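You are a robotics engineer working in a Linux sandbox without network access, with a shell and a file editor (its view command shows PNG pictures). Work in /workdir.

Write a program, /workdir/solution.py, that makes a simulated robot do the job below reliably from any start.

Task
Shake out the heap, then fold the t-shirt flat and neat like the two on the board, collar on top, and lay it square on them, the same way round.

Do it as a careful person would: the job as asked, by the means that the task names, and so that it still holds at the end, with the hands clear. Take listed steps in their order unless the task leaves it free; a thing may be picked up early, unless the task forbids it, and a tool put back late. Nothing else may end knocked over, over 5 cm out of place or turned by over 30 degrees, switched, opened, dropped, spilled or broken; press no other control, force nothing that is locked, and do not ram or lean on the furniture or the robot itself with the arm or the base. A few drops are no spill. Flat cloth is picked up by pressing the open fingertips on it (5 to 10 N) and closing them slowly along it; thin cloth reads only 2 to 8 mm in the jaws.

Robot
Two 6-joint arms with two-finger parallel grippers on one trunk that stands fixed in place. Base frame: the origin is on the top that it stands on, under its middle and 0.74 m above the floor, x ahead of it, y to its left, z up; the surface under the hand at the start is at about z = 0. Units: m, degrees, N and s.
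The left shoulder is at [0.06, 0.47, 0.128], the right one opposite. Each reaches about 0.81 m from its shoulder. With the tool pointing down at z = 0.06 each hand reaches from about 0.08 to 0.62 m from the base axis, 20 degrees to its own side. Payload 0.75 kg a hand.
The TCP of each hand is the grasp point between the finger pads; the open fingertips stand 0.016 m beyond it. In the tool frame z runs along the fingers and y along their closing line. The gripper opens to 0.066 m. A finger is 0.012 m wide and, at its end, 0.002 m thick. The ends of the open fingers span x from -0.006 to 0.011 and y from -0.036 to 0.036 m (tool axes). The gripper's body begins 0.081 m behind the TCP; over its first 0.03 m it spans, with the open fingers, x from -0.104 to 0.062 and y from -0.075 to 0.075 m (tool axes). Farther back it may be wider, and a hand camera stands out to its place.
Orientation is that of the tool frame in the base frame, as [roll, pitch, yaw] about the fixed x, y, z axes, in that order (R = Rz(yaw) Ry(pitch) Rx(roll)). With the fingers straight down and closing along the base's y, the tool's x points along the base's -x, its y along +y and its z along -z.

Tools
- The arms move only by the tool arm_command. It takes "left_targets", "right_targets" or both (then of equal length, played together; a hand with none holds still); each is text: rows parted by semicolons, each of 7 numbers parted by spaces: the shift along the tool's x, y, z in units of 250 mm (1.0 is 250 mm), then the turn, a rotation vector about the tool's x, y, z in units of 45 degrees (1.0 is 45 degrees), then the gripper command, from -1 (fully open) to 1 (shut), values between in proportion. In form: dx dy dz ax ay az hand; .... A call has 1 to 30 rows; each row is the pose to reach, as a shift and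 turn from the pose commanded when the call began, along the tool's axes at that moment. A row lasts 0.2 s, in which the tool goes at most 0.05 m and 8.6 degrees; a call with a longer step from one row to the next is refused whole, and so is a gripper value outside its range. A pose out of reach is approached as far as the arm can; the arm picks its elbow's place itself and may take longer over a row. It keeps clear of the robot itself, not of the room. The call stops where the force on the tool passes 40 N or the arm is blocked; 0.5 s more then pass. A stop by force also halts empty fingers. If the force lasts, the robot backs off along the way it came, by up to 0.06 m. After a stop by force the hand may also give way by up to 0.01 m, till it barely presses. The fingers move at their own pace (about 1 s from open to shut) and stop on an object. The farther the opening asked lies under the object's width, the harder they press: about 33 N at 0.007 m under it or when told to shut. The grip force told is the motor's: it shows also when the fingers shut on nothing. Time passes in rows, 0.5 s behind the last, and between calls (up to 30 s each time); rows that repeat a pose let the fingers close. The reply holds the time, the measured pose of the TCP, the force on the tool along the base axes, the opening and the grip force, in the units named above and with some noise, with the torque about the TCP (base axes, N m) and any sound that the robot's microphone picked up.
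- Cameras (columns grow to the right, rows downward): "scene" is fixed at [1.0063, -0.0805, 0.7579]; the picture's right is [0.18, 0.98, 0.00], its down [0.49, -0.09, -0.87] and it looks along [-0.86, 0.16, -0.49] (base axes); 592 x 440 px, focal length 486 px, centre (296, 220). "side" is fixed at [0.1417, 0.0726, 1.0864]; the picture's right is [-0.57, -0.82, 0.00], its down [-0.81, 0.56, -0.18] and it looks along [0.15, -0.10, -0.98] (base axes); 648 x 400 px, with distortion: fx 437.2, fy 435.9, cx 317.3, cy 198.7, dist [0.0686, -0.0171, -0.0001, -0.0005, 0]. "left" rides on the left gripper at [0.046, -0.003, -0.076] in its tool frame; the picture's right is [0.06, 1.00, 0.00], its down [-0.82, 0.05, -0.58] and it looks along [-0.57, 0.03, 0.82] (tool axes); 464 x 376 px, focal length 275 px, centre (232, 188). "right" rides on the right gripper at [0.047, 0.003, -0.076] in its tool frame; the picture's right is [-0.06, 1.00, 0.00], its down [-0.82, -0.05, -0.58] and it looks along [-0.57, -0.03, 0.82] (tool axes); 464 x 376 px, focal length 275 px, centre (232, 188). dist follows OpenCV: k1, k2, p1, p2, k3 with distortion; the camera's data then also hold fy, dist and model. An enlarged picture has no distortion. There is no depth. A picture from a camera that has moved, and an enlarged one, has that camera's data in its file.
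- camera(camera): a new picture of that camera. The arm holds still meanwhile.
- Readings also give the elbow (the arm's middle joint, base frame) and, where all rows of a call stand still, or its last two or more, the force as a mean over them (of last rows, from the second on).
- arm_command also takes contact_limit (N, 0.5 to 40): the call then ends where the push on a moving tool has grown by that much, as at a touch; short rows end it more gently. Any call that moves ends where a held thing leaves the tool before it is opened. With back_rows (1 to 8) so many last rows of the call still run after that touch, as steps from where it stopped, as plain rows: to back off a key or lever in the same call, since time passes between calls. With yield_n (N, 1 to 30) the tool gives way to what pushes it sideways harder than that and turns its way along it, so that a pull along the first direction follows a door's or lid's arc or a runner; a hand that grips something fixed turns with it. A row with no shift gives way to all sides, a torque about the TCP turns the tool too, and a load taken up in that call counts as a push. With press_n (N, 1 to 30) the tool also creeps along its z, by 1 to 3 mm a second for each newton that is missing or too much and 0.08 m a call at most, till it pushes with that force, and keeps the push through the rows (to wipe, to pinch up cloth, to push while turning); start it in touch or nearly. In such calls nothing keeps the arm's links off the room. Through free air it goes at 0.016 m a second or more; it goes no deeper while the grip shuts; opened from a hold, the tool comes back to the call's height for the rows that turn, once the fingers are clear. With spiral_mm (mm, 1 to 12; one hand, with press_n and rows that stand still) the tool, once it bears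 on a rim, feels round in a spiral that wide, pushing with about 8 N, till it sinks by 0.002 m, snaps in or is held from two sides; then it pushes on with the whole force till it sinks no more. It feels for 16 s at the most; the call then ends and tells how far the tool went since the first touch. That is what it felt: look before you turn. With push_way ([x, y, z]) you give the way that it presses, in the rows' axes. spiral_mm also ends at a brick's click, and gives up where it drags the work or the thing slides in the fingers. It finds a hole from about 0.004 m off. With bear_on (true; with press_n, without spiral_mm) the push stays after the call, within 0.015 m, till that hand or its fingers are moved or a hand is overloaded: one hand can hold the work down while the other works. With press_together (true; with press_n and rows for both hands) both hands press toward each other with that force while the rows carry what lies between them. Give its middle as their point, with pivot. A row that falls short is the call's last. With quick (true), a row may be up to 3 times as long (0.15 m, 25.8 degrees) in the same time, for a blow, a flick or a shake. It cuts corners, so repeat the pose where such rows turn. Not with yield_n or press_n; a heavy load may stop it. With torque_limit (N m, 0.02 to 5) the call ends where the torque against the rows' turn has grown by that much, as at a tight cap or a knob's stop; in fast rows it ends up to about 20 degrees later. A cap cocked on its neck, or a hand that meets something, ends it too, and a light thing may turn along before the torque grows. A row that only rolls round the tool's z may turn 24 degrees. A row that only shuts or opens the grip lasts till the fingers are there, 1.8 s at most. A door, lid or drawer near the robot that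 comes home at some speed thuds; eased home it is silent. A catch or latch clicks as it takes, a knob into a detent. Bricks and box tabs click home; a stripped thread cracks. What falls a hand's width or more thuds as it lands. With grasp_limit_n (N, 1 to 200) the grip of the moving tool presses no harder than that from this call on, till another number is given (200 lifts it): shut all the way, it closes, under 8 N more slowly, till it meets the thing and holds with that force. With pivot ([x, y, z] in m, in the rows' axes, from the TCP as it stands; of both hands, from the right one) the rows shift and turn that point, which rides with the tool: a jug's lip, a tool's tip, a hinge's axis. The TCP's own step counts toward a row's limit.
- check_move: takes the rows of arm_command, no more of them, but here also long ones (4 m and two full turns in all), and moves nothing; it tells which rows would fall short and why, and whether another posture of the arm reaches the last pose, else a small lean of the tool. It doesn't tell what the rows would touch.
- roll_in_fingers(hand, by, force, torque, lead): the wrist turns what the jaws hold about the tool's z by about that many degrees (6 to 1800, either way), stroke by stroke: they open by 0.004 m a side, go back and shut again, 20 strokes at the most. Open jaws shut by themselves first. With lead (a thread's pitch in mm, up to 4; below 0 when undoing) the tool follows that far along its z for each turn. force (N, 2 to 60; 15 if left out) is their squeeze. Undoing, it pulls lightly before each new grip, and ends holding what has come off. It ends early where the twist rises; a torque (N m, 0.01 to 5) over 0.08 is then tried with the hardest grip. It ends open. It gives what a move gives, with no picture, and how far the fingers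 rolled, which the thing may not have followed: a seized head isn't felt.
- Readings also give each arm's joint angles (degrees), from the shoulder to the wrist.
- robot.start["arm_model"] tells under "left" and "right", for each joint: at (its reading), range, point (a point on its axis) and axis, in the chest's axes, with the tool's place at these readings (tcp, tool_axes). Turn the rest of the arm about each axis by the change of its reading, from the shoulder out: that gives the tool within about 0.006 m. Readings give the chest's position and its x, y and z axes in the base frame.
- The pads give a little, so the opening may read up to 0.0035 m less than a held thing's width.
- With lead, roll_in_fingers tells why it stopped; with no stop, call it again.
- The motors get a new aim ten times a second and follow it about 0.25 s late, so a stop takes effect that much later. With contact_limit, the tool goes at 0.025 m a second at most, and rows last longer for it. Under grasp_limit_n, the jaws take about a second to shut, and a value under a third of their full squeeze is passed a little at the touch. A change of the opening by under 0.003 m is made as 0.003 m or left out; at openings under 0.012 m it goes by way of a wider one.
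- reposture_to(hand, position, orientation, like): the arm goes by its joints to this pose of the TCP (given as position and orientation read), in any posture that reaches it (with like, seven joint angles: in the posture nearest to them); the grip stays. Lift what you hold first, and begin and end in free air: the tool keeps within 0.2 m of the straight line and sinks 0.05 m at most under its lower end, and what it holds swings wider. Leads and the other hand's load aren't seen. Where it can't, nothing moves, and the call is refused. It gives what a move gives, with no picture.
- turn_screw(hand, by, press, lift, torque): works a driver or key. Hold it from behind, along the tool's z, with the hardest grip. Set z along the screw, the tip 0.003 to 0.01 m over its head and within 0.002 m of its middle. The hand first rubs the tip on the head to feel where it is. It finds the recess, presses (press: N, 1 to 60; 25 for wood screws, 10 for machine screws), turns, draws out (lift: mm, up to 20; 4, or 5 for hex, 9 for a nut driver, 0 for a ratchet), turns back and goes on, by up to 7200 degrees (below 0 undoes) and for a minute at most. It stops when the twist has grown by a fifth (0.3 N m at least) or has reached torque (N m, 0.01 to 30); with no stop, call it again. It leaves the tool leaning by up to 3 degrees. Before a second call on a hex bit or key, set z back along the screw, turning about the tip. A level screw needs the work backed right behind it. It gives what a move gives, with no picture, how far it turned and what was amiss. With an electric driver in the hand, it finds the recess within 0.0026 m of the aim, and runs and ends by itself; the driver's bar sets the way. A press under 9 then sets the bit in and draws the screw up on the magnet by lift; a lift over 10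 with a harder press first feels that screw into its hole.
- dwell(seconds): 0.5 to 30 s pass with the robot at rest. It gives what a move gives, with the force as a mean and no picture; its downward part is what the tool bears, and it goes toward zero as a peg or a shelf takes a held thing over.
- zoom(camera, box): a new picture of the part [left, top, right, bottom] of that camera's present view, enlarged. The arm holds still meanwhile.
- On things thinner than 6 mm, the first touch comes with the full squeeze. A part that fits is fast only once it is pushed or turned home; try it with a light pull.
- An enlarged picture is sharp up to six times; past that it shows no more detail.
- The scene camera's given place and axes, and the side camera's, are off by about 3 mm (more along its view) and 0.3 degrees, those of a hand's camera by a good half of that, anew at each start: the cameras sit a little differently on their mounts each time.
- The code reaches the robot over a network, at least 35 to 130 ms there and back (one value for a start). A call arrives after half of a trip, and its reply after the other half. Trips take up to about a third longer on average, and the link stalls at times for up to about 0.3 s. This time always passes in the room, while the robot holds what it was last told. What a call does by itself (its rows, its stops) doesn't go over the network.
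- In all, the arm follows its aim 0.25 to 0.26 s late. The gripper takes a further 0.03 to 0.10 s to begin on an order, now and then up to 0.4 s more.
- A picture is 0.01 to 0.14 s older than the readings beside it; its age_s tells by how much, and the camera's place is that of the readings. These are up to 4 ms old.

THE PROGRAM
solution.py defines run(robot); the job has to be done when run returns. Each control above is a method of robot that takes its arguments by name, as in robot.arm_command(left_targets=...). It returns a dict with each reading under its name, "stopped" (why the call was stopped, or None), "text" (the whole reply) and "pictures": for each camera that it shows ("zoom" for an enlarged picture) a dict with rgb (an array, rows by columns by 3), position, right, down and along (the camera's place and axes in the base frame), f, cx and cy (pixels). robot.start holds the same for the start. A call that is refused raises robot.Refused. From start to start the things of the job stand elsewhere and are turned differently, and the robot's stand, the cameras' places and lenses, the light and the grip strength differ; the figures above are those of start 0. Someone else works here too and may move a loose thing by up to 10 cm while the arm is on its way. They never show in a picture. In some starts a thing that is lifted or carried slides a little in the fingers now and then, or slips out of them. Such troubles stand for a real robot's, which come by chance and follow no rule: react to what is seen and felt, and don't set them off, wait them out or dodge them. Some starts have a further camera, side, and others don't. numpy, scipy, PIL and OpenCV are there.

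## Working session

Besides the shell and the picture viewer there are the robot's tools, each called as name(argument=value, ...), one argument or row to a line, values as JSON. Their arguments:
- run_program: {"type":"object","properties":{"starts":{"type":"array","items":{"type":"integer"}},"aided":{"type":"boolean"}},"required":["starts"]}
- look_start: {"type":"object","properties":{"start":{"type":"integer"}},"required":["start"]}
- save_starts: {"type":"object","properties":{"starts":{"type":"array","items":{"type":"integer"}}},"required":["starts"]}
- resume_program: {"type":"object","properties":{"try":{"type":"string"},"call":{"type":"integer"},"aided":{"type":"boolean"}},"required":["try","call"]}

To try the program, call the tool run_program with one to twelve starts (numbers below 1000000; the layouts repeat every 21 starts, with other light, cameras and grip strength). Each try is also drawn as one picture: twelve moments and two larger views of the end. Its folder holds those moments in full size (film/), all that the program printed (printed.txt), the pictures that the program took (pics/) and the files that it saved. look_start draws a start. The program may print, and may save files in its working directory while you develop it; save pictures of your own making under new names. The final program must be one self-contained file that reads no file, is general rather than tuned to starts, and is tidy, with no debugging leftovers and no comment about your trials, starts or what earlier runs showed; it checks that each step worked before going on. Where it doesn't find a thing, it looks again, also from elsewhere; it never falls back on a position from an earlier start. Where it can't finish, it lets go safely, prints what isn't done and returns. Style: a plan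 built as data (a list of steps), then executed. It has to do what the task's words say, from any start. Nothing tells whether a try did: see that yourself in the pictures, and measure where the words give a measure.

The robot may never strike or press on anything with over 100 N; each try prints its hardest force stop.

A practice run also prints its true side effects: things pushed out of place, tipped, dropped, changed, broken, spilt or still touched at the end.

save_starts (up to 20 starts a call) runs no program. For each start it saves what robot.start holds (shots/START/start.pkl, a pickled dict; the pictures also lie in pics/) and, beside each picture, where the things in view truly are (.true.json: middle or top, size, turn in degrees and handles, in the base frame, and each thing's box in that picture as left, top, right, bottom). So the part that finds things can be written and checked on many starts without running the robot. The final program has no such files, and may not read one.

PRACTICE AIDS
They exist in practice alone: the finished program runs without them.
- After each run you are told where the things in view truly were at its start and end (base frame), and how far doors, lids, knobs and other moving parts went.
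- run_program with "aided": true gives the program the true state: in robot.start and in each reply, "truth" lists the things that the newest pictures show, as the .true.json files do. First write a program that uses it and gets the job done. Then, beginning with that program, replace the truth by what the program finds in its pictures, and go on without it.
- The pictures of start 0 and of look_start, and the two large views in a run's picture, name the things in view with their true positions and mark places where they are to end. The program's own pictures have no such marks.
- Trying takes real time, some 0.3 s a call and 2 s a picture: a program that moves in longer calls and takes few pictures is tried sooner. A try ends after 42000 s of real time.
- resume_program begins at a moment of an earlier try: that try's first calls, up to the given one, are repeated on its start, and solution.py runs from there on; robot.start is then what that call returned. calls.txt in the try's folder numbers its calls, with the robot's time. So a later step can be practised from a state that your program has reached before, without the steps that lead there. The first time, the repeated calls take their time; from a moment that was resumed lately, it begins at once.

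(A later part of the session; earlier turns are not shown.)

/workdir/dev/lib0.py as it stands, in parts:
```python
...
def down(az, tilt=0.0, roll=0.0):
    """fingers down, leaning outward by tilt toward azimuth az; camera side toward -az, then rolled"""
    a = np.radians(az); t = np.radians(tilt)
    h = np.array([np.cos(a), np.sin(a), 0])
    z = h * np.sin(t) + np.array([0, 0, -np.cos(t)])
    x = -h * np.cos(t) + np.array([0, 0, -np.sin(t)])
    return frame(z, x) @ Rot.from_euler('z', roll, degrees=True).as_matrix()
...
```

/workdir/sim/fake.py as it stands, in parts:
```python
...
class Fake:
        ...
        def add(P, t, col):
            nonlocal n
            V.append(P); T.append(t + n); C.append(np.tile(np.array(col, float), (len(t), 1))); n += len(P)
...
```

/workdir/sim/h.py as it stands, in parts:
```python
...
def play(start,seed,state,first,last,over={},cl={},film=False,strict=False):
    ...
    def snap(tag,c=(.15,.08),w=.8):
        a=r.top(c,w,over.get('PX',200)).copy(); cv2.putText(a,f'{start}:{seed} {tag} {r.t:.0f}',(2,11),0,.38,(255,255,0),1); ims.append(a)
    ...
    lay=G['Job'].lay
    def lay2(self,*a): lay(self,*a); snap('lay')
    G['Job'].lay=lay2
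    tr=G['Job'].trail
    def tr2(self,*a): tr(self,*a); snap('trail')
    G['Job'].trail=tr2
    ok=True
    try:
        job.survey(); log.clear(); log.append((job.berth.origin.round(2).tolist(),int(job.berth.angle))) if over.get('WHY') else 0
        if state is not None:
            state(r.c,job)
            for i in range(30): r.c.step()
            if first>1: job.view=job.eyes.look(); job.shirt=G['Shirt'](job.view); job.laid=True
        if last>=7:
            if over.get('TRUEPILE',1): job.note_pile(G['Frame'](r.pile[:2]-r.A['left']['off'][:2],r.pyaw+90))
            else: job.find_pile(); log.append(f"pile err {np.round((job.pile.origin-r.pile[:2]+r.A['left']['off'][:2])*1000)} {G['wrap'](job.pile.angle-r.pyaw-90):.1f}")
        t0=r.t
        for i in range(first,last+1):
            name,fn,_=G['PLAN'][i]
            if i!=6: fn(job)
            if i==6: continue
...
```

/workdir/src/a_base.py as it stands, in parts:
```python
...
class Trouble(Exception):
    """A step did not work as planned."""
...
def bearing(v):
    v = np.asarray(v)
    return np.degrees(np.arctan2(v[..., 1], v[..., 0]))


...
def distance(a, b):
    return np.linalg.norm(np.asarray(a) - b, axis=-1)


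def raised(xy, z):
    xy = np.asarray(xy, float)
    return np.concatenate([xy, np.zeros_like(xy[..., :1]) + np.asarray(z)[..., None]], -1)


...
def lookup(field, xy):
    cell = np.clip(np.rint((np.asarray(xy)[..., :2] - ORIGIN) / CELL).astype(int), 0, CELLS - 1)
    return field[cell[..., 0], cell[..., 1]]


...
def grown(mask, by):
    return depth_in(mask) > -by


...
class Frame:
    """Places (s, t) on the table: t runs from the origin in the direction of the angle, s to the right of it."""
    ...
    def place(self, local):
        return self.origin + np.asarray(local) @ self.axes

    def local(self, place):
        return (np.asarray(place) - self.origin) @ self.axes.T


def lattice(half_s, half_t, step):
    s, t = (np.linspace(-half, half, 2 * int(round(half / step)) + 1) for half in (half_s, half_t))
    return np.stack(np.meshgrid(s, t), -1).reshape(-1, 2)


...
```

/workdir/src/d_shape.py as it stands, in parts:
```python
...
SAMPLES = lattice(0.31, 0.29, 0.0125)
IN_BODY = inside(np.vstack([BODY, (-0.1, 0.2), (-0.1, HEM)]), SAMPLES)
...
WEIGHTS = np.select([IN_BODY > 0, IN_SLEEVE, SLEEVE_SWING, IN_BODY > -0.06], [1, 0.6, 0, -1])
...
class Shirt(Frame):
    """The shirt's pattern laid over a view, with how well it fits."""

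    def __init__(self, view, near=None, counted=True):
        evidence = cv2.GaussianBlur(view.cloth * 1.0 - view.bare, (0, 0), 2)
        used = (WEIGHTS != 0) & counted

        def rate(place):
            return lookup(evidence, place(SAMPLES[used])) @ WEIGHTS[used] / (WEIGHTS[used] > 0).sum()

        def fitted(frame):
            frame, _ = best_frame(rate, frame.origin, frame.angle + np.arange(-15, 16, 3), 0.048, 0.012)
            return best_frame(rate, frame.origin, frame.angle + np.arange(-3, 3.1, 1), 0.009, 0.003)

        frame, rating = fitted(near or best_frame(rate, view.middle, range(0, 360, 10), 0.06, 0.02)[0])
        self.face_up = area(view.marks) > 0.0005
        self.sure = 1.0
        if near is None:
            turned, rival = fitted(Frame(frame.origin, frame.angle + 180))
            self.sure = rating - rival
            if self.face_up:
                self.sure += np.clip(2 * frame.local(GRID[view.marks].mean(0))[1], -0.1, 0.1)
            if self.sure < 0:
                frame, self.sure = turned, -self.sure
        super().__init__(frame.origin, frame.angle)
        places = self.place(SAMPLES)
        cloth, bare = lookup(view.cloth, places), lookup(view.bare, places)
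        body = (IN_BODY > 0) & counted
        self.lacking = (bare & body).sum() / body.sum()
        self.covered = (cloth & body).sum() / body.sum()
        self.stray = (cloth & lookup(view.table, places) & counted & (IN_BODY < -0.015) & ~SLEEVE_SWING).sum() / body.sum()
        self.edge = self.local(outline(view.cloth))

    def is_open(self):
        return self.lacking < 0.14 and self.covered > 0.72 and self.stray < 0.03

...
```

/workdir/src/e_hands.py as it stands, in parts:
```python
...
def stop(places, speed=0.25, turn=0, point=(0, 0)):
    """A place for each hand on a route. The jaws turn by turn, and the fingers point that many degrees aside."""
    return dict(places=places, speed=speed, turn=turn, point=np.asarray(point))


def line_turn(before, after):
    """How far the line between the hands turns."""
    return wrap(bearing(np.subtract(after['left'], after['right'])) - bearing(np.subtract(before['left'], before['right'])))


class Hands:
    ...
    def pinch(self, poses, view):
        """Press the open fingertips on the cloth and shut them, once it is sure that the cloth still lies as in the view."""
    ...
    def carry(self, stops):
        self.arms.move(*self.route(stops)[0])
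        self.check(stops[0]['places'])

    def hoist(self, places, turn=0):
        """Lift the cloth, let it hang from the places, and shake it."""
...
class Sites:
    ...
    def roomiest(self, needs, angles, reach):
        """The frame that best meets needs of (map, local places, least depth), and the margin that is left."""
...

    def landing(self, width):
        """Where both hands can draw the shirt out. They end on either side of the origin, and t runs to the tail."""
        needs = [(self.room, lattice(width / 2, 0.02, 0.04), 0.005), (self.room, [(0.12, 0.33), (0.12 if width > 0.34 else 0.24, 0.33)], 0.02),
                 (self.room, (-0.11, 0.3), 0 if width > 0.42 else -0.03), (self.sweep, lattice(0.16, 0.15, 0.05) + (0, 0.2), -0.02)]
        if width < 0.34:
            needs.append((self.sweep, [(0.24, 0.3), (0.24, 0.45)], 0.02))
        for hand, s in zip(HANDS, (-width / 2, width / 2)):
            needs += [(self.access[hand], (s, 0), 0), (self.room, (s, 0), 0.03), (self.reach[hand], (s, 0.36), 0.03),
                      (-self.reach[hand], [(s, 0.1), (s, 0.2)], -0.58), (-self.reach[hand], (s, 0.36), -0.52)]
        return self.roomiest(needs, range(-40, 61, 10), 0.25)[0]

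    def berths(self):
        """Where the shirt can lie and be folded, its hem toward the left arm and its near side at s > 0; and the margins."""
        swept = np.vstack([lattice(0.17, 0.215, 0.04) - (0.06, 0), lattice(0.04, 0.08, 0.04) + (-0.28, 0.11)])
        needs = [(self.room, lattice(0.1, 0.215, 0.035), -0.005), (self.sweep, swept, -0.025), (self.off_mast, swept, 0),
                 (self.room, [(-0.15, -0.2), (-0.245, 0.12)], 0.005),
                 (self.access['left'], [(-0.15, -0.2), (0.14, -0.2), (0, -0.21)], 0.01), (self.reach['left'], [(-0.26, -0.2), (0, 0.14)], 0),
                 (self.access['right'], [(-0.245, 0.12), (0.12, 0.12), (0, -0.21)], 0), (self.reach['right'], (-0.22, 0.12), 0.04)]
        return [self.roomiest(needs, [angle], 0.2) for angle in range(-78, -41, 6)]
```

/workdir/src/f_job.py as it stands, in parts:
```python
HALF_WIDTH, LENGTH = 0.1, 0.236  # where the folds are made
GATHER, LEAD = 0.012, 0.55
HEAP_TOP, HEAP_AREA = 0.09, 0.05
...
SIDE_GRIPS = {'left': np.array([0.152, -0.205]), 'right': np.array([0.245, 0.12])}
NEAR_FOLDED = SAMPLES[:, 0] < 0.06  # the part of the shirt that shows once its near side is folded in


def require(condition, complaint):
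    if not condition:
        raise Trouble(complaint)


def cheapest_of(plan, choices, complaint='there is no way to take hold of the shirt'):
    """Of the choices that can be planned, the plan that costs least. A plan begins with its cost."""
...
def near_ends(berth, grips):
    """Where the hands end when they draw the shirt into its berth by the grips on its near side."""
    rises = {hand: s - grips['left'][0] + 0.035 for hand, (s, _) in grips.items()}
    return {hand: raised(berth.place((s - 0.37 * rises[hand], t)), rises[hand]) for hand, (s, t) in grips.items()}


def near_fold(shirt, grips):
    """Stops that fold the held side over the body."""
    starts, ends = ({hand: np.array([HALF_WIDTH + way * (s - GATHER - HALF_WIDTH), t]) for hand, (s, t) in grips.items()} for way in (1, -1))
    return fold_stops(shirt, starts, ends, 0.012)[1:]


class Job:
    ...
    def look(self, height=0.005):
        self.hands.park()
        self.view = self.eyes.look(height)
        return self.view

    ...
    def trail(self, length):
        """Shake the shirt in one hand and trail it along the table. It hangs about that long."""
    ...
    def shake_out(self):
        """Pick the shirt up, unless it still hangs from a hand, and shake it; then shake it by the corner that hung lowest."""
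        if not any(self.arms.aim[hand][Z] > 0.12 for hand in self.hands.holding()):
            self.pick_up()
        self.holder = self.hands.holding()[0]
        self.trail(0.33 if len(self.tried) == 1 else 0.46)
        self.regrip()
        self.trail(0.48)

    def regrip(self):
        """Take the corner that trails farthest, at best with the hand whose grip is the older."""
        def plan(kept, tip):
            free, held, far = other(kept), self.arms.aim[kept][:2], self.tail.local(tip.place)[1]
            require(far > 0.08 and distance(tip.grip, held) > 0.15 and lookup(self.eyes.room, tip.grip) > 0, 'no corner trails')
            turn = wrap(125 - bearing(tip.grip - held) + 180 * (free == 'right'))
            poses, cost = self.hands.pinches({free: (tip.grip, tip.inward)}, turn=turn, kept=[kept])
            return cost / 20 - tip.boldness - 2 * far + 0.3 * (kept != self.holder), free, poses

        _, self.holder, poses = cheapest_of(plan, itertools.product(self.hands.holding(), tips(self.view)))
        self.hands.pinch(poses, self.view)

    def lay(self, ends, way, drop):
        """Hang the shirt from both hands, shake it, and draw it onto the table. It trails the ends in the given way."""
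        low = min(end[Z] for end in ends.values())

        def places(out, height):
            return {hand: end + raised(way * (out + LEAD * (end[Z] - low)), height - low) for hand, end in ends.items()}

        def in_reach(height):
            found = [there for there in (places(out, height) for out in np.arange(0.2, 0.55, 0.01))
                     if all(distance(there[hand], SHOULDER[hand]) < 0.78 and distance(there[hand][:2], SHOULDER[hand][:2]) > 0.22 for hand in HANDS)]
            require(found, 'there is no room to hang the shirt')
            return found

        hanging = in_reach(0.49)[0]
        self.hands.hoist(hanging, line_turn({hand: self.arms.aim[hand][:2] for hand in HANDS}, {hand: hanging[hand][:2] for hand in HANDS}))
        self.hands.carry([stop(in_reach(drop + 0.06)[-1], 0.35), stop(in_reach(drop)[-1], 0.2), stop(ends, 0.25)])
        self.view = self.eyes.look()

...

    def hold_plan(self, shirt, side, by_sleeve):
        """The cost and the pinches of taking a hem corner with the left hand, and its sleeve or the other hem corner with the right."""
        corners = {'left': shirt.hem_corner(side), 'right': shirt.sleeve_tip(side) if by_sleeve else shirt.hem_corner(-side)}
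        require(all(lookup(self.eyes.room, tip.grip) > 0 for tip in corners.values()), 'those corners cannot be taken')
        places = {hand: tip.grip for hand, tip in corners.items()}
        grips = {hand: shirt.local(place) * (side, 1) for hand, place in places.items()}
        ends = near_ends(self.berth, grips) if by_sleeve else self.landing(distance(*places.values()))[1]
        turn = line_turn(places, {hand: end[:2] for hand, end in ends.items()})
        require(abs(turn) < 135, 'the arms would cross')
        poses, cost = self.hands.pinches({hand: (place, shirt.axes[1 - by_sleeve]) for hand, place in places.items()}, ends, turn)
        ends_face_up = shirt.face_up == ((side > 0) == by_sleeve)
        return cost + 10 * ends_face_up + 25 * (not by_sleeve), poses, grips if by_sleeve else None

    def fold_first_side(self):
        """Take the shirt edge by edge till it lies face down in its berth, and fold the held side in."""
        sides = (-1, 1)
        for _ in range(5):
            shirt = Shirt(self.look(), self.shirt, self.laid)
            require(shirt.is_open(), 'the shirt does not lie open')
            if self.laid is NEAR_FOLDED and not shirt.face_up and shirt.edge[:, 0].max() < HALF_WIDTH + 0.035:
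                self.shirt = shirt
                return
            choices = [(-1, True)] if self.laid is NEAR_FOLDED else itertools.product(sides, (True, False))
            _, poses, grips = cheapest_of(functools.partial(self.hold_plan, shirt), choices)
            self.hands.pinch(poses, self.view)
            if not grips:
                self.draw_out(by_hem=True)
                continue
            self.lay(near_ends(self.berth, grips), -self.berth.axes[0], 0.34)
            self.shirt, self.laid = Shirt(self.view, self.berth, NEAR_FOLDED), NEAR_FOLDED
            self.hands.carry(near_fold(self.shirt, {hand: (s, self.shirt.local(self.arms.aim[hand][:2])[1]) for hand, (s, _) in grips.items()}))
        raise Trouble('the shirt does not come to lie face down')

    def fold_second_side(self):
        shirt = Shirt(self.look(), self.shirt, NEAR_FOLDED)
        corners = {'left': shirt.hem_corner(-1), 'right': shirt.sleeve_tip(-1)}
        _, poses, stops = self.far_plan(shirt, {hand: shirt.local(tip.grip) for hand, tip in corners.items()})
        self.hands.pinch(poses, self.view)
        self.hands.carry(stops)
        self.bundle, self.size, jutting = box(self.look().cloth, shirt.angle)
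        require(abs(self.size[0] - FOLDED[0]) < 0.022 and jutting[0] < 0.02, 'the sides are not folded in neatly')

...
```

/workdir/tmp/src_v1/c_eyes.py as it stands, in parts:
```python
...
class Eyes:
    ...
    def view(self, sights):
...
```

```bash
cd /workdir; python - <<'E'
s=open('src/e_hands.py').read()
a=s.index('    def landing('); b=s.index('    def berths(')
s=s[:a]+'''    def landing(self, width):
        """Where both hands can draw the shirt out. They end on either side of the origin, and t runs to the tail."""
        corner = (0.24 if width < 0.33 else 0.15, 0.28)
        needs = [(self.off_mast, lattice(width / 2, 0.01, 0.02), 0), (self.sweep, lattice(0.16, 0.15, 0.05) + (0, 0.2), -0.025),
                 (self.sweep, np.add(corner, [(0, 0), (0, 0.12)]), 0.01), (self.room, (-0.11, 0.28), -0.01),
                 (self.access['right'], corner, 0), (self.access['left'], corner, 0)]
        for hand, s in zip(HANDS, (-width / 2, width / 2)):
            needs += [(self.access[hand], (s, 0), 0), (self.room, (s, 0), 0), (self.reach[hand], (s, 0.36), 0.02),
                      (-3 * self.reach[hand], lattice(0.01, 0.15, 0.05) + (s, 0.2), -3 * 0.58)]
        return self.roomiest(needs, range(-20, 61, 10), 0.25)[0]

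'''+s[b:]
open('src/e_hands.py','w').write(s)
s=open('src/f_job.py').read()
a=s.index('    def lay('); b=s.index('    def hold_plan(')
s=s[:a]+'''    def lay(self, ends, way, drop, slack=0.0):
        """Hang the shirt from both hands, shake it, and draw it onto the table, where it trails the ends in the given way.
        It hangs that far down. With slack, the hands come down on their ends from that height, which draws its tail nearer."""
        low = min(end[Z] for end in ends.values())

        def places(height, out):
            def at(aside, ahead):
                return {hand: end + raised(Frame((0, 0), bearing(way)).place((aside, ahead + LEAD * (end[Z] - low))), height - low)
                        for hand, end in ends.items()}

            for aside, ahead in sorted(lattice(0.1, 0.3, 0.01), key=lambda shift: abs(shift) @ (2, 1)):
                there = at(aside, out + ahead)
                if all(distance(there[hand], SHOULDER[hand]) < 0.77 and distance(there[hand][:2], SHOULDER[hand][:2]) > 0.23 for hand in HANDS):
                    return there
            raise Trouble('there is no room to hang the shirt')

        hanging = places(0.49, 0.25)
        self.hands.hoist(hanging, line_turn({hand: self.arms.aim[hand][:2] for hand in HANDS}, {hand: hanging[hand][:2] for hand in HANDS}))
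        above = {hand: end + (0, 0, slack) for hand, end in ends.items()}
        self.hands.carry([stop(places(drop + 0.06, 0.42), 0.35), stop(places(drop, 0.4), 0.2), stop(above, 0.25), stop(ends, 0.2)])
        self.view = self.eyes.look()

    def landing(self, width):
        """The place where both hands draw the shirt out, and their ends."""
        frame = self.sites.landing(width)
        return frame, {hand: raised(frame.place((s, 0)), 0.03) for hand, s in zip(HANDS, (-width / 2, width / 2))}

    def draw_out(self, by_hem=False):
        """Lay the shirt from both hands. Tells whether it then lies open."""
        self.tail, ends = self.landing(min(distance(self.arms.aim['left'][:3], self.arms.aim['right'][:3]), 0.52))
        self.lay(ends, self.tail.axes[1], 0.38, SLACK)
        self.unseen = self.tail.local(GRID)[..., 1] < 0.01
        self.shirt = Shirt(self.view, Frame(self.tail.place((0, 0.16)), self.tail.angle) if by_hem else None, self.unseen)
        return self.shirt.is_open()

    def spread(self):
        """Change grips, corner by corner, till the shirt lies open."""
        for kept in ('left', 'left', 'right', 'left', 'right'):
            self.regrip(kept)
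            if self.draw_out():
                return
        raise Trouble('the shirt does not open')

'''+s[b:]
s=s.replace('''    def regrip(self):
        """Take the corner that trails farthest, at best with the hand whose grip is the older."""''','''    def regrip(self, keeper):
        """Take the corner that trails farthest, at best while the keeper holds on."""''')
s=s.replace("0.3 * (kept != self.holder)","0.3 * (kept != keeper)").replace("        self.regrip()\n        self.trail(0.48)","        self.regrip(self.holder)\n        self.trail(0.48)")
a=s.index('    def fold_first_side('); b=s.index('    def fold_second_side(')
s=s[:a]+'''    def fold_first_side(self):
        """Take the shirt edge by edge till it lies face down in its berth, and fold the held side in."""
        choices = list(itertools.product((-1, 1), (True, False)))
        for turn in range(5):
            self.shirt = shirt = Shirt(self.look(), self.shirt, self.unseen)
            require(shirt.is_open(), 'the shirt does not lie open')
            if self.folded and not shirt.face_up and shirt.edge[:, 0].max() < HALF_WIDTH + 0.035:
                return
            _, poses, grips = cheapest_of(functools.partial(self.hold_plan, shirt), [(-1, True)] if self.folded else choices)
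            self.hands.pinch(poses, self.view)
            if grips:
                self.lay(near_ends(self.berth, grips), -self.berth.axes[0], 0.34)
                self.unseen, self.folded = self.berth.local(GRID)[..., 0] > 0.05, True
                self.shirt = shirt = Shirt(self.view, self.berth, self.unseen)
                self.hands.carry(near_fold(shirt, {hand: (s, shirt.local(self.arms.aim[hand][:2])[1]) for hand, (s, _) in grips.items()}))
            else:
                self.draw_out(by_hem=True)
                choices = [(-1, True), (1, True)]
        raise Trouble('the shirt does not come to lie face down')

'''+s[b:]
s=s.replace("Shirt(self.look(), self.shirt, NEAR_FOLDED)","Shirt(self.look(), self.shirt, self.unseen)")
s=s.replace("self.unseen = self.tail.local(GRID)[..., 1] < 0.01","self.unseen, self.folded = self.tail.local(GRID)[..., 1] < 0.01, False")
s=s.replace("NEAR_FOLDED = SAMPLES[:, 0] < 0.06  # the part of the shirt that shows once its near side is folded in\n","")
s=s.replace("GATHER, LEAD = 0.012, 0.55","GATHER, LEAD, SLACK = 0.012, 0.55, 0.08")
s=s.replace('''        grips = {hand: shirt.local(place) * (side, 1) for hand, place in places.items()}
''','''        s, t = shirt.local(places['right']) * (side, 1)
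        grips = {'left': SIDE_GRIPS['left'], 'right': (SIDE_GRIPS['right'][0] if lookup(self.near, places['right']) else s, t)}
''')
s=s.replace("lookup(self.near, places['right'])","lookup(grown(self.unseen, 0.06), places['right'])")
open('src/f_job.py','w').write(s)
s=open('src/d_shape.py').read()
s=s.replace('''    """The shirt's pattern laid over a view, with how well it fits."""

    def __init__(self, view, near=None, counted=True):
        evidence = cv2.GaussianBlur(view.cloth * 1.0 - view.bare, (0, 0), 2)
        used = (WEIGHTS != 0) & counted
''','''    """The shirt's pattern laid over a view, and how well it fits. It is sought near a frame, if one is given.
    The part that would lie in the unseen region is known to be gathered or folded in."""

    def __init__(self, view, near, unseen):
        evidence = cv2.GaussianBlur((view.cloth * 1.0 - view.bare) * ~unseen, (0, 0), 2)
        used = WEIGHTS != 0
''')
s=s.replace('''        body = (IN_BODY > 0) & counted
''','''        counted = ~lookup(unseen, places)
        body = (IN_BODY > 0) & counted
        self.shown = body.sum() / (IN_BODY > 0).sum()
''')
s=s.replace("return self.lacking < 0.14 and self.covered > 0.72 and self.stray < 0.03","return self.shown > 0.58 and self.lacking < 0.12 and self.covered > 0.72 and self.stray < 0.03")
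open('src/d_shape.py','w').write(s)
s=open('sim/h.py').read()
s=s.replace("job.shirt=G['Shirt'](job.view); job.laid=True","job.unseen=job.view.cloth&False; job.folded=False; job.shirt=G['Shirt'](job.view,None,job.unseen)")
s=s.replace("def lay2(self,*a): lay(self,*a); snap('lay')","""def lay2(self,*a): lay(self,*a); snap('lay')
    si=G['Shirt'].__init__
    def si2(self,*a):
        si(self,*a)
        if ims:
            im=ims[-1]; n=im.shape[0]; P=lambda p:(np.array([.08-p[:,1],.15-p[:,0]]).T*n/.8+n/2).astype('i4')
            for sg in(-1,1): cv2.polylines(im,[P(self.place(G[k]*(sg,1))) for k in('BODY','SLEEVE')],False,(0,255,0) if self.is_open() else (0,160,255),1)
            cv2.putText(im,f'{self.shown:.2f} {self.lacking:.2f} {self.covered:.2f} {self.stray:.2f}',(2,n-4-(12 if a[1] is not None else 0)),0,.38,(255,255,0),1)
    G['Shirt'].__init__=si2""")
open('sim/h.py','w').write(s)
E
cd sim; time python h.py 1 3 heap 0:0 1:1 2:2 5:3 19:5 12:8 7:4 18:7 HEAP_TOP=0.035 ghost=2 PX=180| cut -c1-300
```

```text
0:0 t=89 awake=70 calls=59 wall=15 [] [(30.2, 'JOINT JUMP left [-134.  -36.  156.    1.   31.  -75.] [-109.  -36.  160.  -51.   37.   -7.]'), (31.2, 'JOINT JUMP left [-106.  -39.  153.  -43.   49.  -16.] [-128.  -39.  147.   -9.   47.  -63.]')]
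1:1 t=98 awake=83 calls=61 wall=16 ['!the shirt does not lie open'] [(29.4, 'overstretch')]
2:2 t=96 awake=82 calls=60 wall=17 [] []
5:3 t=71 awake=61 calls=47 wall=12 ['TROUBLE a move was refused: quick with press @fold_first_side:204/pinch:66/move:176/send:193'] []
19:5 t=40 awake=36 calls=27 wall=8 ['TROUBLE a move fell short @spread:176/regrip:136/pinch:61/move:176/send:203'] [(36.3, 'JOINT JUMP left [-123.   15.  114.  -84.  -29.   51.] [-124.   17.  107.   72.   35. -107.]'), (39.6, 'SHORT (\'left\', "the arm would meet the robot\'s body") row 1/11 [-0.14 
12:8 t=52 awake=47 calls=33 wall=10 ['TROUBLE a move fell short @spread:176/regrip:136/pinch:61/move:176/send:203'] [(51.3, 'SHORT (\'left\', "the arm would meet the robot\'s body") row 2/10 [-0.16 -0.    0.19] [ 0.  0. -1.]')]
7:4 t=29 awake=25 calls=22 wall=6 ['TROUBLE a move was stopped: force @spread:176/regrip:136/pinch:66/move:176/send:203'] [(28.9, 'overstretch'), (28.9, 'FORCE STOP right'), (28.9, 'overstretch')]
18:7 t=98 awake=80 calls=59 wall=15 ['!the shirt does not lie open', '!the shirt does not lie open'] [(40.0, 'HIT body on surface left'), (41.2, 'JOINT JUMP left [-108.   10.  163. -150.   63.   50.] [-120.    6.  164.   10.  -55. -130.]'), (48.9, 'JOINT JUMP left [-108.  -14.  159.   49.  -36. -168
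real	0m57.139s
user	1m38.982s
sys	0m0.558s
```

```bash
cd /workdir; wc -l src/*.py sim/*.py dev/*.py
```

```text
   142 src/a_base.py
   206 src/b_arms.py
   137 src/c_eyes.py
   147 src/d_shape.py
   174 src/e_hands.py
   304 src/f_job.py
   353 sim/cloth.py
   269 sim/fake.py
    99 sim/h.py
   174 sim/jit.py
    18 sim/mkheap.py
    18 sim/mkheap1.py
    26 sim/t1.py
     7 sim/t2.py
    30 sim/t3.py
    28 dev/dry.py
    18 dev/e1.py
    27 dev/e2.py
    82 dev/e3.py
    50 dev/e4.py
   157 dev/lib0.py
  2466 total
```

```bash
cd /workdir; cat src/a_base.py src/b_arms.py
```

```text
"""Shake out a heaped T-shirt, fold it and lay it on the pile of folded ones.

Lengths are in metres and angles in degrees, in the robot's base frame. A place on the shirt
is given as (s, t) from its middle: t runs toward the collar, s to the right of that, seen from above.
"""
import contextlib
import functools
import itertools

import cv2
import numpy as np
from scipy import ndimage, optimize
from scipy.spatial.transform import Rotation

# The robot.
HANDS = ('left', 'right')
SHOULDER = {'left': np.array([0.06, 0.47, 0.128]), 'right': np.array([0.06, -0.47, 0.128])}
UPPER_ARM, FOREARM, HAND, FINGERTIP = 0.3058, 0.3, 0.2, 0.016
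JAWS, EMPTY_JAWS, ROW_TIME = 0.066, 0.0004, 0.2
CLUTTER = 0.095  # nothing on the table stands higher
MAST = [((0, 0, 0), (0, 0, 0.05), 0.05), ((0, 0, 0.08), (-0.16, 0, 0.58), 0.032), ((-0.135, -0.04, 0.67), (-0.135, 0, 0.67), 0.075)]
HAND_BALLS = np.array([(0, -0.018, -0.01, 0.012), (0, 0.018, -0.01, 0.012), (0, -0.035, -0.056, 0.02), (0, 0.035, -0.056, 0.02),
                       (0, -0.05, -0.115, 0.028), (0, 0.05, -0.115, 0.028), (-0.077, 0, -0.115, 0.03), (0.04, 0, -0.11, 0.024),
                       (0, 0, -0.165, 0.04), (0, 0, -0.216, 0.035)])

# The shirt: half of its body, one sleeve, and the folded ones on the pile.
SIDE, HEM, COLLAR = 0.168, -0.22, 0.22
BODY = np.array([(0, HEM), (SIDE, HEM), (SIDE, 0.185), (0.054, COLLAR), (0, 0.2)])
SLEEVE = np.array([(SIDE, 0.06), (0.212, 0.035), (0.265, 0.135), (SIDE, 0.185)])
ARMHOLE = np.array([0.15, 0.125])
FOLDED, PILE_TOP = np.array([0.215, 0.244]), 0.05
INSET, PINCH = 0.02, 0.036  # a corner is pinched this far inside, from this opening

# The map of the table: rows run along x, columns along y.
CELL, ORIGIN, CELLS = 0.0025, np.array([-0.58, -0.52]), 480
GRID = ORIGIN + CELL * np.stack(np.mgrid[:CELLS, :CELLS], -1)


class Trouble(Exception):
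    """A step did not work as planned."""


class Miss(Trouble):
    """A step did not get hold of the shirt, and can simply be begun again."""


def unit(v):
    return np.asarray(v, float) / (np.linalg.norm(v, axis=-1, keepdims=True) + 1e-12)


def heading(angle):
    return np.stack([np.cos(np.radians(angle)), np.sin(np.radians(angle))], -1)


def bearing(v):
    v = np.asarray(v)
    return np.degrees(np.arctan2(v[..., 1], v[..., 0]))


def wrap(angle, period=360):
    return (angle + period / 2) % period - period / 2


def distance(a, b):
    return np.linalg.norm(np.asarray(a) - b, axis=-1)


def raised(xy, z):
    xy = np.asarray(xy, float)
    return np.concatenate([xy, np.zeros_like(xy[..., :1]) + np.asarray(z)[..., None]], -1)


def from_segment(points, a, b):
    a, along = np.asarray(a, float), np.subtract(b, a)
    share = np.clip((points - a) @ along / (along @ along + 1e-12), 0, 1)
    return distance(points, a + share[..., None] * along)


def lookup(field, xy):
    cell = np.clip(np.rint((np.asarray(xy)[..., :2] - ORIGIN) / CELL).astype(int), 0, CELLS - 1)
    return field[cell[..., 0], cell[..., 1]]


def painted(polygon):
    cells = np.rint((np.asarray(polygon)[:, ::-1] - ORIGIN[::-1]) / CELL * 16).astype(np.int32)
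    return cv2.fillPoly(np.zeros((CELLS, CELLS), np.uint8), [cells], 1, shift=4) > 0


def depth_in(mask):
    """Distance from the mask's border: positive inside, negative outside."""
    inside, outside = (cv2.distanceTransform(m.astype(np.uint8), cv2.DIST_L2, 5) for m in (mask, ~mask))
    return np.clip(np.where(mask, inside - 0.5, 0.5 - outside) * CELL, -9, 9)


def grown(mask, by):
    return depth_in(mask) > -by


def largest(mask, weight=None):
    labels, count = ndimage.label(mask)
    if not count:
        return mask
    return labels == 1 + np.argmax(ndimage.sum(mask if weight is None else weight, labels, range(1, count + 1)))


def hull(mask):
    return painted(cv2.convexHull(GRID[mask].astype(np.float32))[:, 0]) if mask.any() else mask


def area(mask):
    return mask.sum() * CELL ** 2


class Frame:
    """Places (s, t) on the table: t runs from the origin in the direction of the angle, s to the right of it."""

    def __init__(self, origin, angle):
        self.origin, self.angle = np.array(origin, float), angle
        self.axes = heading(np.array([angle - 90, angle]))

    def place(self, local):
        return self.origin + np.asarray(local) @ self.axes

    def local(self, place):
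        return (np.asarray(place) - self.origin) @ self.axes.T


def lattice(half_s, half_t, step):
    s, t = (np.linspace(-half, half, 2 * int(round(half / step)) + 1) for half in (half_s, half_t))
    return np.stack(np.meshgrid(s, t), -1).reshape(-1, 2)


def best_frame(rate, middle, angles, reach, step):
    """The best of the frames near a place, and its rating. rate is given a map from local places to rows of places."""
    origins, best = middle + lattice(reach, reach, step), (-np.inf, None)
    for angle in angles:
        ratings = rate(lambda local: origins[:, None] + Frame((0, 0), angle).place(np.reshape(local, (-1, 2))))
        if ratings.max() > best[0]:
            best = ratings.max(), Frame(origins[ratings.argmax()], angle)
    return best[1], best[0]


# Poses. A pose is the place of the fingertips, three angles and the opening of the jaws. The tilt leans
# the fingers away from their shoulder, the lean sideways, and the roll turns the hand about them.
X, Y, Z, TILT, LEAN, ROLL, OPENING = range(7)


def pose(place, tilt=0, lean=0, roll=0, opening=0):
    return np.array([*place, tilt, lean, roll, opening], float)


def changed(old, xy=None, z=None, tilt=None, lean=None, roll=None, opening=None):
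    new = old.copy()
    for part, value in zip((np.s_[:2], Z, TILT, LEAN, ROLL, OPENING), (xy, z, tilt, lean, roll, opening)):
        if value is not None:
            new[..., part] = value
    return new


def other(hand):
    return HANDS[hand == 'left']


def azimuth(hand, place):
    return bearing(np.asarray(place)[..., :2] - SHOULDER[hand][:2])


def tool_axes(hand, poses):
    angles = np.column_stack([azimuth(hand, poses), 180 - poses[:, TILT], poses[:, LEAN]])
    roll = Rotation.from_euler('z', poses[:, ROLL, None], degrees=True)
    return (Rotation.from_euler('ZYX', angles, degrees=True) * roll).as_matrix()


def poses_from(hand, tip, axes, opening):
    """The poses with the fingertips at one place and the given stack of tool axes."""
    own = Rotation.from_euler('z', -azimuth(hand, tip), degrees=True) * Rotation.from_matrix(axes)
    return np.array([pose(tip, wrap(180 - a), b, c, opening) for a, b, c in own.as_euler('YXZ', degrees=True)])


def skeleton(hand, poses):
    """Tool axes, wrist and elbow for each pose, and whether the joints allow it."""
    axes = tool_axes(hand, poses)
    wrist = poses[:, :3] - (HAND + FINGERTIP) * axes[:, :, 2]
    arm = wrist - SHOULDER[hand]
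    span = np.linalg.norm(arm, axis=1)
    out = np.linalg.norm(arm[:, :2], axis=1)
    upper = np.arctan2(out, arm[:, 2]) - np.arccos(np.clip((UPPER_ARM ** 2 + span ** 2 - FOREARM ** 2) / (2 * UPPER_ARM * span), -1, 1))
    elbow = SHOULDER[hand] + UPPER_ARM * raised(unit(arm[:, :2]) * np.sin(upper)[:, None], np.cos(upper))
    bend = np.degrees(np.arccos(np.clip((unit(wrist - elbow) * axes[:, :, 2]).sum(1), -1, 1)))
    ahead = (arm[:, :2] * heading(azimuth(hand, poses))).sum(1)
    allowed = (span < 0.59) & (span > 0.13) & (ahead > 0.08) & (abs(np.degrees(upper) + 5) < 82) & (bend < 121)
    twist = abs(poses[:, LEAN] / np.tan(np.radians(bend.clip(1))))
    return axes, wrist, elbow, allowed & (twist < 70) & (abs(poses[:, ROLL]) + twist < 165)


def balls(hand, poses):
    """The hand and its arm as balls: their centres for each pose, and their radii."""
    axes, wrist, elbow, _ = skeleton(hand, poses)
    centres = poses[:, None, :3] + np.einsum('nij,kj->nki', axes, HAND_BALLS[:, :3])
    links = [a + (b - a) * share for a, b in ((wrist, elbow), (elbow, SHOULDER[hand])) for share in np.arange(1, 7) / 6]
    return np.concatenate([centres, np.stack(links, 1)], 1), np.r_[HAND_BALLS[:, 3], [0.033] * len(links)]


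def clearance(hand, poses, room):
    """The gap that each pose leaves to the robot and to the room: maps of the distance from things, with their heights."""
    centres, radii = balls(hand, poses)
    gaps = [from_segment(centres, a, b) - radii - radius for a, b, radius in MAST]
    centres, radii = centres[:, :len(HAND_BALLS)], HAND_BALLS[:, 3]
    for shoulder in SHOULDER.values():
        gaps.append(from_segment(centres, shoulder * [1, 1, -1], shoulder) - radii - 0.075)
        gaps.append(np.maximum(distance(centres[..., :2], shoulder[:2]) - 0.115, centres[..., 2] - 0.035) - radii)
    gaps += [np.maximum(lookup(field, centres), centres[..., 2] - height) - radii for field, height in room]
    gaps.append((centres[..., 2] - radii)[:, 2:])
    return np.where(skeleton(hand, poses)[3], np.concatenate(gaps, 1).min(1), -1)


def gap_between(poses):
    """The gap between the two arms, for each pair of their poses."""
    (a, radii), (b, _) = (balls(hand, poses[hand]) for hand in HANDS)
    squares = (a * a).sum(2)[:, :, None] + (b * b).sum(2)[:, None] - 2 * a @ b.transpose(0, 2, 1)
    return (np.sqrt(abs(squares)) - radii[:, None] - radii).min((1, 2))


def leg(poses, speed=0.25, swing=False, rows=1):
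    """A stretch of a move: a pose for each moving hand, reached on a line or by a swing round its shoulder."""
    return dict(poses=poses, speed=speed, swing=swing, rows=rows)


SHARES = np.linspace(0, 1, 21)
SHIFTS = np.array([pose((0, 0, 0), tilt, lean) for tilt in range(-56, 81, 8) for lean in range(-36, 37, 12)])


def between(hand, start, end, swing):
    """Poses from start to end that bend round the mast. In a wide swing the arm draws in first, to pass the other arm."""
    poses = changed(start + (end - start) * SHARES[:, None], opening=end[OPENING])
    centre, angles = SHOULDER[hand][:2], azimuth(hand, [start, end])
    if swing and np.ptp(angles) > 15:
        first, last = distance([start[:2], end[:2]], centre)
        radii = np.interp(SHARES, (0, 0.35, 0.65, 1), (first, min(first, 0.32), min(last, 0.32), last))
        poses[:, :2] = centre + heading(np.interp(SHARES, (0.2, 0.8), angles)) * radii[:, None]
    aside = poses[:, :2] - np.column_stack([np.interp(poses[:, Z], (0.08, 0.58), (0, MAST[1][1][0])), 0 * SHARES])
    gaps = distance(aside, 0)
    poses[:, :2] += unit(aside) * np.maximum(min(gaps[0], gaps[-1], 0.14) - gaps, 0)[:, None]
    return poses


def eased(hand, poses, rivals, room):
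    """The poses, tilted and leant as little and as smoothly as it takes to keep in reach and clear of the other arm's."""
    def gaps(own, others):
        return np.minimum(clearance(hand, own, room), gap_between({hand: own, other(hand): others}) - 0.008)

    plain = gaps(poses, rivals)
    if plain.min() >= min(plain[0], plain[-1], 0.012) - 0.002 and plain[-1] > -0.01:
        return poses
    trials = poses[1:, None] + SHIFTS
    trials[abs(trials[..., LEAN]) < 6, LEAN] = 0
    lack = np.clip(0.015 - gaps(trials.reshape(-1, 7), np.repeat(rivals[1:], len(SHIFTS), 0)), 0, 0.06)
    costs = 2000 * lack.reshape(len(trials), -1) + distance(SHIFTS, 0) / 50
    if plain[-1] > -0.01:
        trials[-1], costs[-1] = poses[-1], 1000 * distance(SHIFTS, 0)
    changes = (distance(SHIFTS[:, None], SHIFTS) / 12) ** 2
    totals, onward = [changes[distance(SHIFTS, 0).argmin()] + costs[0]], 0
    for cost in costs[1:]:
        totals.append((totals[-1] + changes).min(1) + cost)
    for i in reversed(range(len(costs))):
        best = np.argmin(totals[i] + onward)
        poses[i + 1], onward = trials[i, best], changes[best]
    return poses


def path(start, legs, room):
    """The poses of each hand, row by row, from the start poses on."""
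    rows = {hand: start[hand][None] for hand in HANDS}
    for stretch in legs:
        fine = {hand: between(hand, rows[hand][-1], stretch['poses'].get(hand, rows[hand][-1]), stretch['swing']) for hand in HANDS}
        step, turn = min(stretch['speed'] * ROW_TIME, 0.14), np.clip(stretch['speed'] * 50, 7.5, 22)
        effort = 1e-6
        for hand in stretch['poses']:
            poses = fine[hand] = eased(hand, fine[hand], fine[other(hand)], room)
            turns = Rotation.from_matrix(tool_axes(hand, poses))
            effort = np.maximum(effort, distance(poses[1:, :3], poses[:-1, :3]) / step)
            effort = np.maximum(effort, np.degrees((turns[1:] * turns[:-1].inv()).magnitude()) / turn)
        effort = np.r_[0, effort.cumsum()]
        count = max(stretch['rows'], int(np.ceil(effort[-1] - 0.02)))
        marks = np.arange(1, count + 1) / count * effort[-1]
        for hand in HANDS:
            rows[hand] = np.vstack([rows[hand], np.column_stack([np.interp(marks, effort, part) for part in fine[hand].T])])
    return rows


class Arms:
    """Moves the hands along legs and keeps track of what they were told and where they are."""

    def __init__(self, robot):
        self.robot, self.reading, self.room = robot, robot.start, []
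        self.aim = {hand: self.measured(hand) for hand in HANDS}
        for hand in HANDS:
            self.aim[hand][OPENING] = JAWS if self.aim[hand][OPENING] > 0.02 else 0

    def measured(self, hand):
        axes = Rotation.from_euler('xyz', self.reading[hand + '_orientation'], degrees=True).as_matrix()
        tip = self.reading[hand + '_position'] + FINGERTIP * axes[:, 2]
        return poses_from(hand, tip, axes[None], self.reading[hand + '_opening'])[0]

    def holds(self, hand):
        return self.aim[hand][OPENING] == 0 and self.reading[hand + '_opening'] > EMPTY_JAWS

    def move(self, *legs, **options):
        """Play the legs. Tells whether they ended at the touch that the options ask for."""
        rows = path(self.aim, legs, self.room)
        hands = [hand for hand in HANDS if any(hand in stretch['poses'] for stretch in legs)]
        turns = {hand: Rotation.from_matrix(tool_axes(hand, rows[hand])) for hand in hands}
        first, total = 0, len(rows['left']) - 1
        while first < total:
            last = min(first + 30, total)
            while any((turns[hand][first:last + 1] * turns[hand][first].inv()).magnitude().max() > 2.9 for hand in hands):
                last -= 1
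            if self.send({hand: rows[hand][first:last + 1] for hand in hands}, options):
                return True
            first = last
        return False

    def send(self, rows, options):
        targets, quick = {}, False
        for hand, poses in rows.items():
            axes = tool_axes(hand, poses)
            shifts = (poses[:, :3] - FINGERTIP * axes[:, :, 2] - poses[0, :3] + FINGERTIP * axes[0, :, 2]) @ axes[0]
            turns = Rotation.from_matrix(axes[0].T @ axes)
            quick |= distance(shifts[1:], shifts[:-1]).max() > 0.0495 or (turns[1:] * turns[:-1].inv()).magnitude().max() > 0.148
            table = np.column_stack([shifts / 0.25, turns.as_rotvec() * 4 / np.pi, 1 - 2 * poses[:, OPENING] / JAWS])[1:]
            targets[hand + '_targets'] = '; '.join(' '.join(f'{value:.5f}' for value in row) for row in table)
        try:
            self.reading = self.robot.arm_command(**targets, **options, **({'quick': True} if quick else {}))
        except self.robot.Refused as refusal:
            raise Trouble(f'a move was refused: {refusal}')
        stopped = self.reading['stopped']
        short = any(distance(self.measured(hand)[:3], poses[-1, :3]) > 0.045 for hand, poses in rows.items())
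        for hand, poses in rows.items():
            self.aim[hand] = poses[-1].copy()
            if stopped or short or 'press_n' in options:
                self.aim[hand][:OPENING] = self.measured(hand)[:OPENING]
        if stopped and 'contact_limit' in options:
            return True
        if stopped or (short and 'press_n' not in options):
            raise Trouble(f'a move was stopped: {stopped}' if stopped else 'a move fell short')
        return False
```

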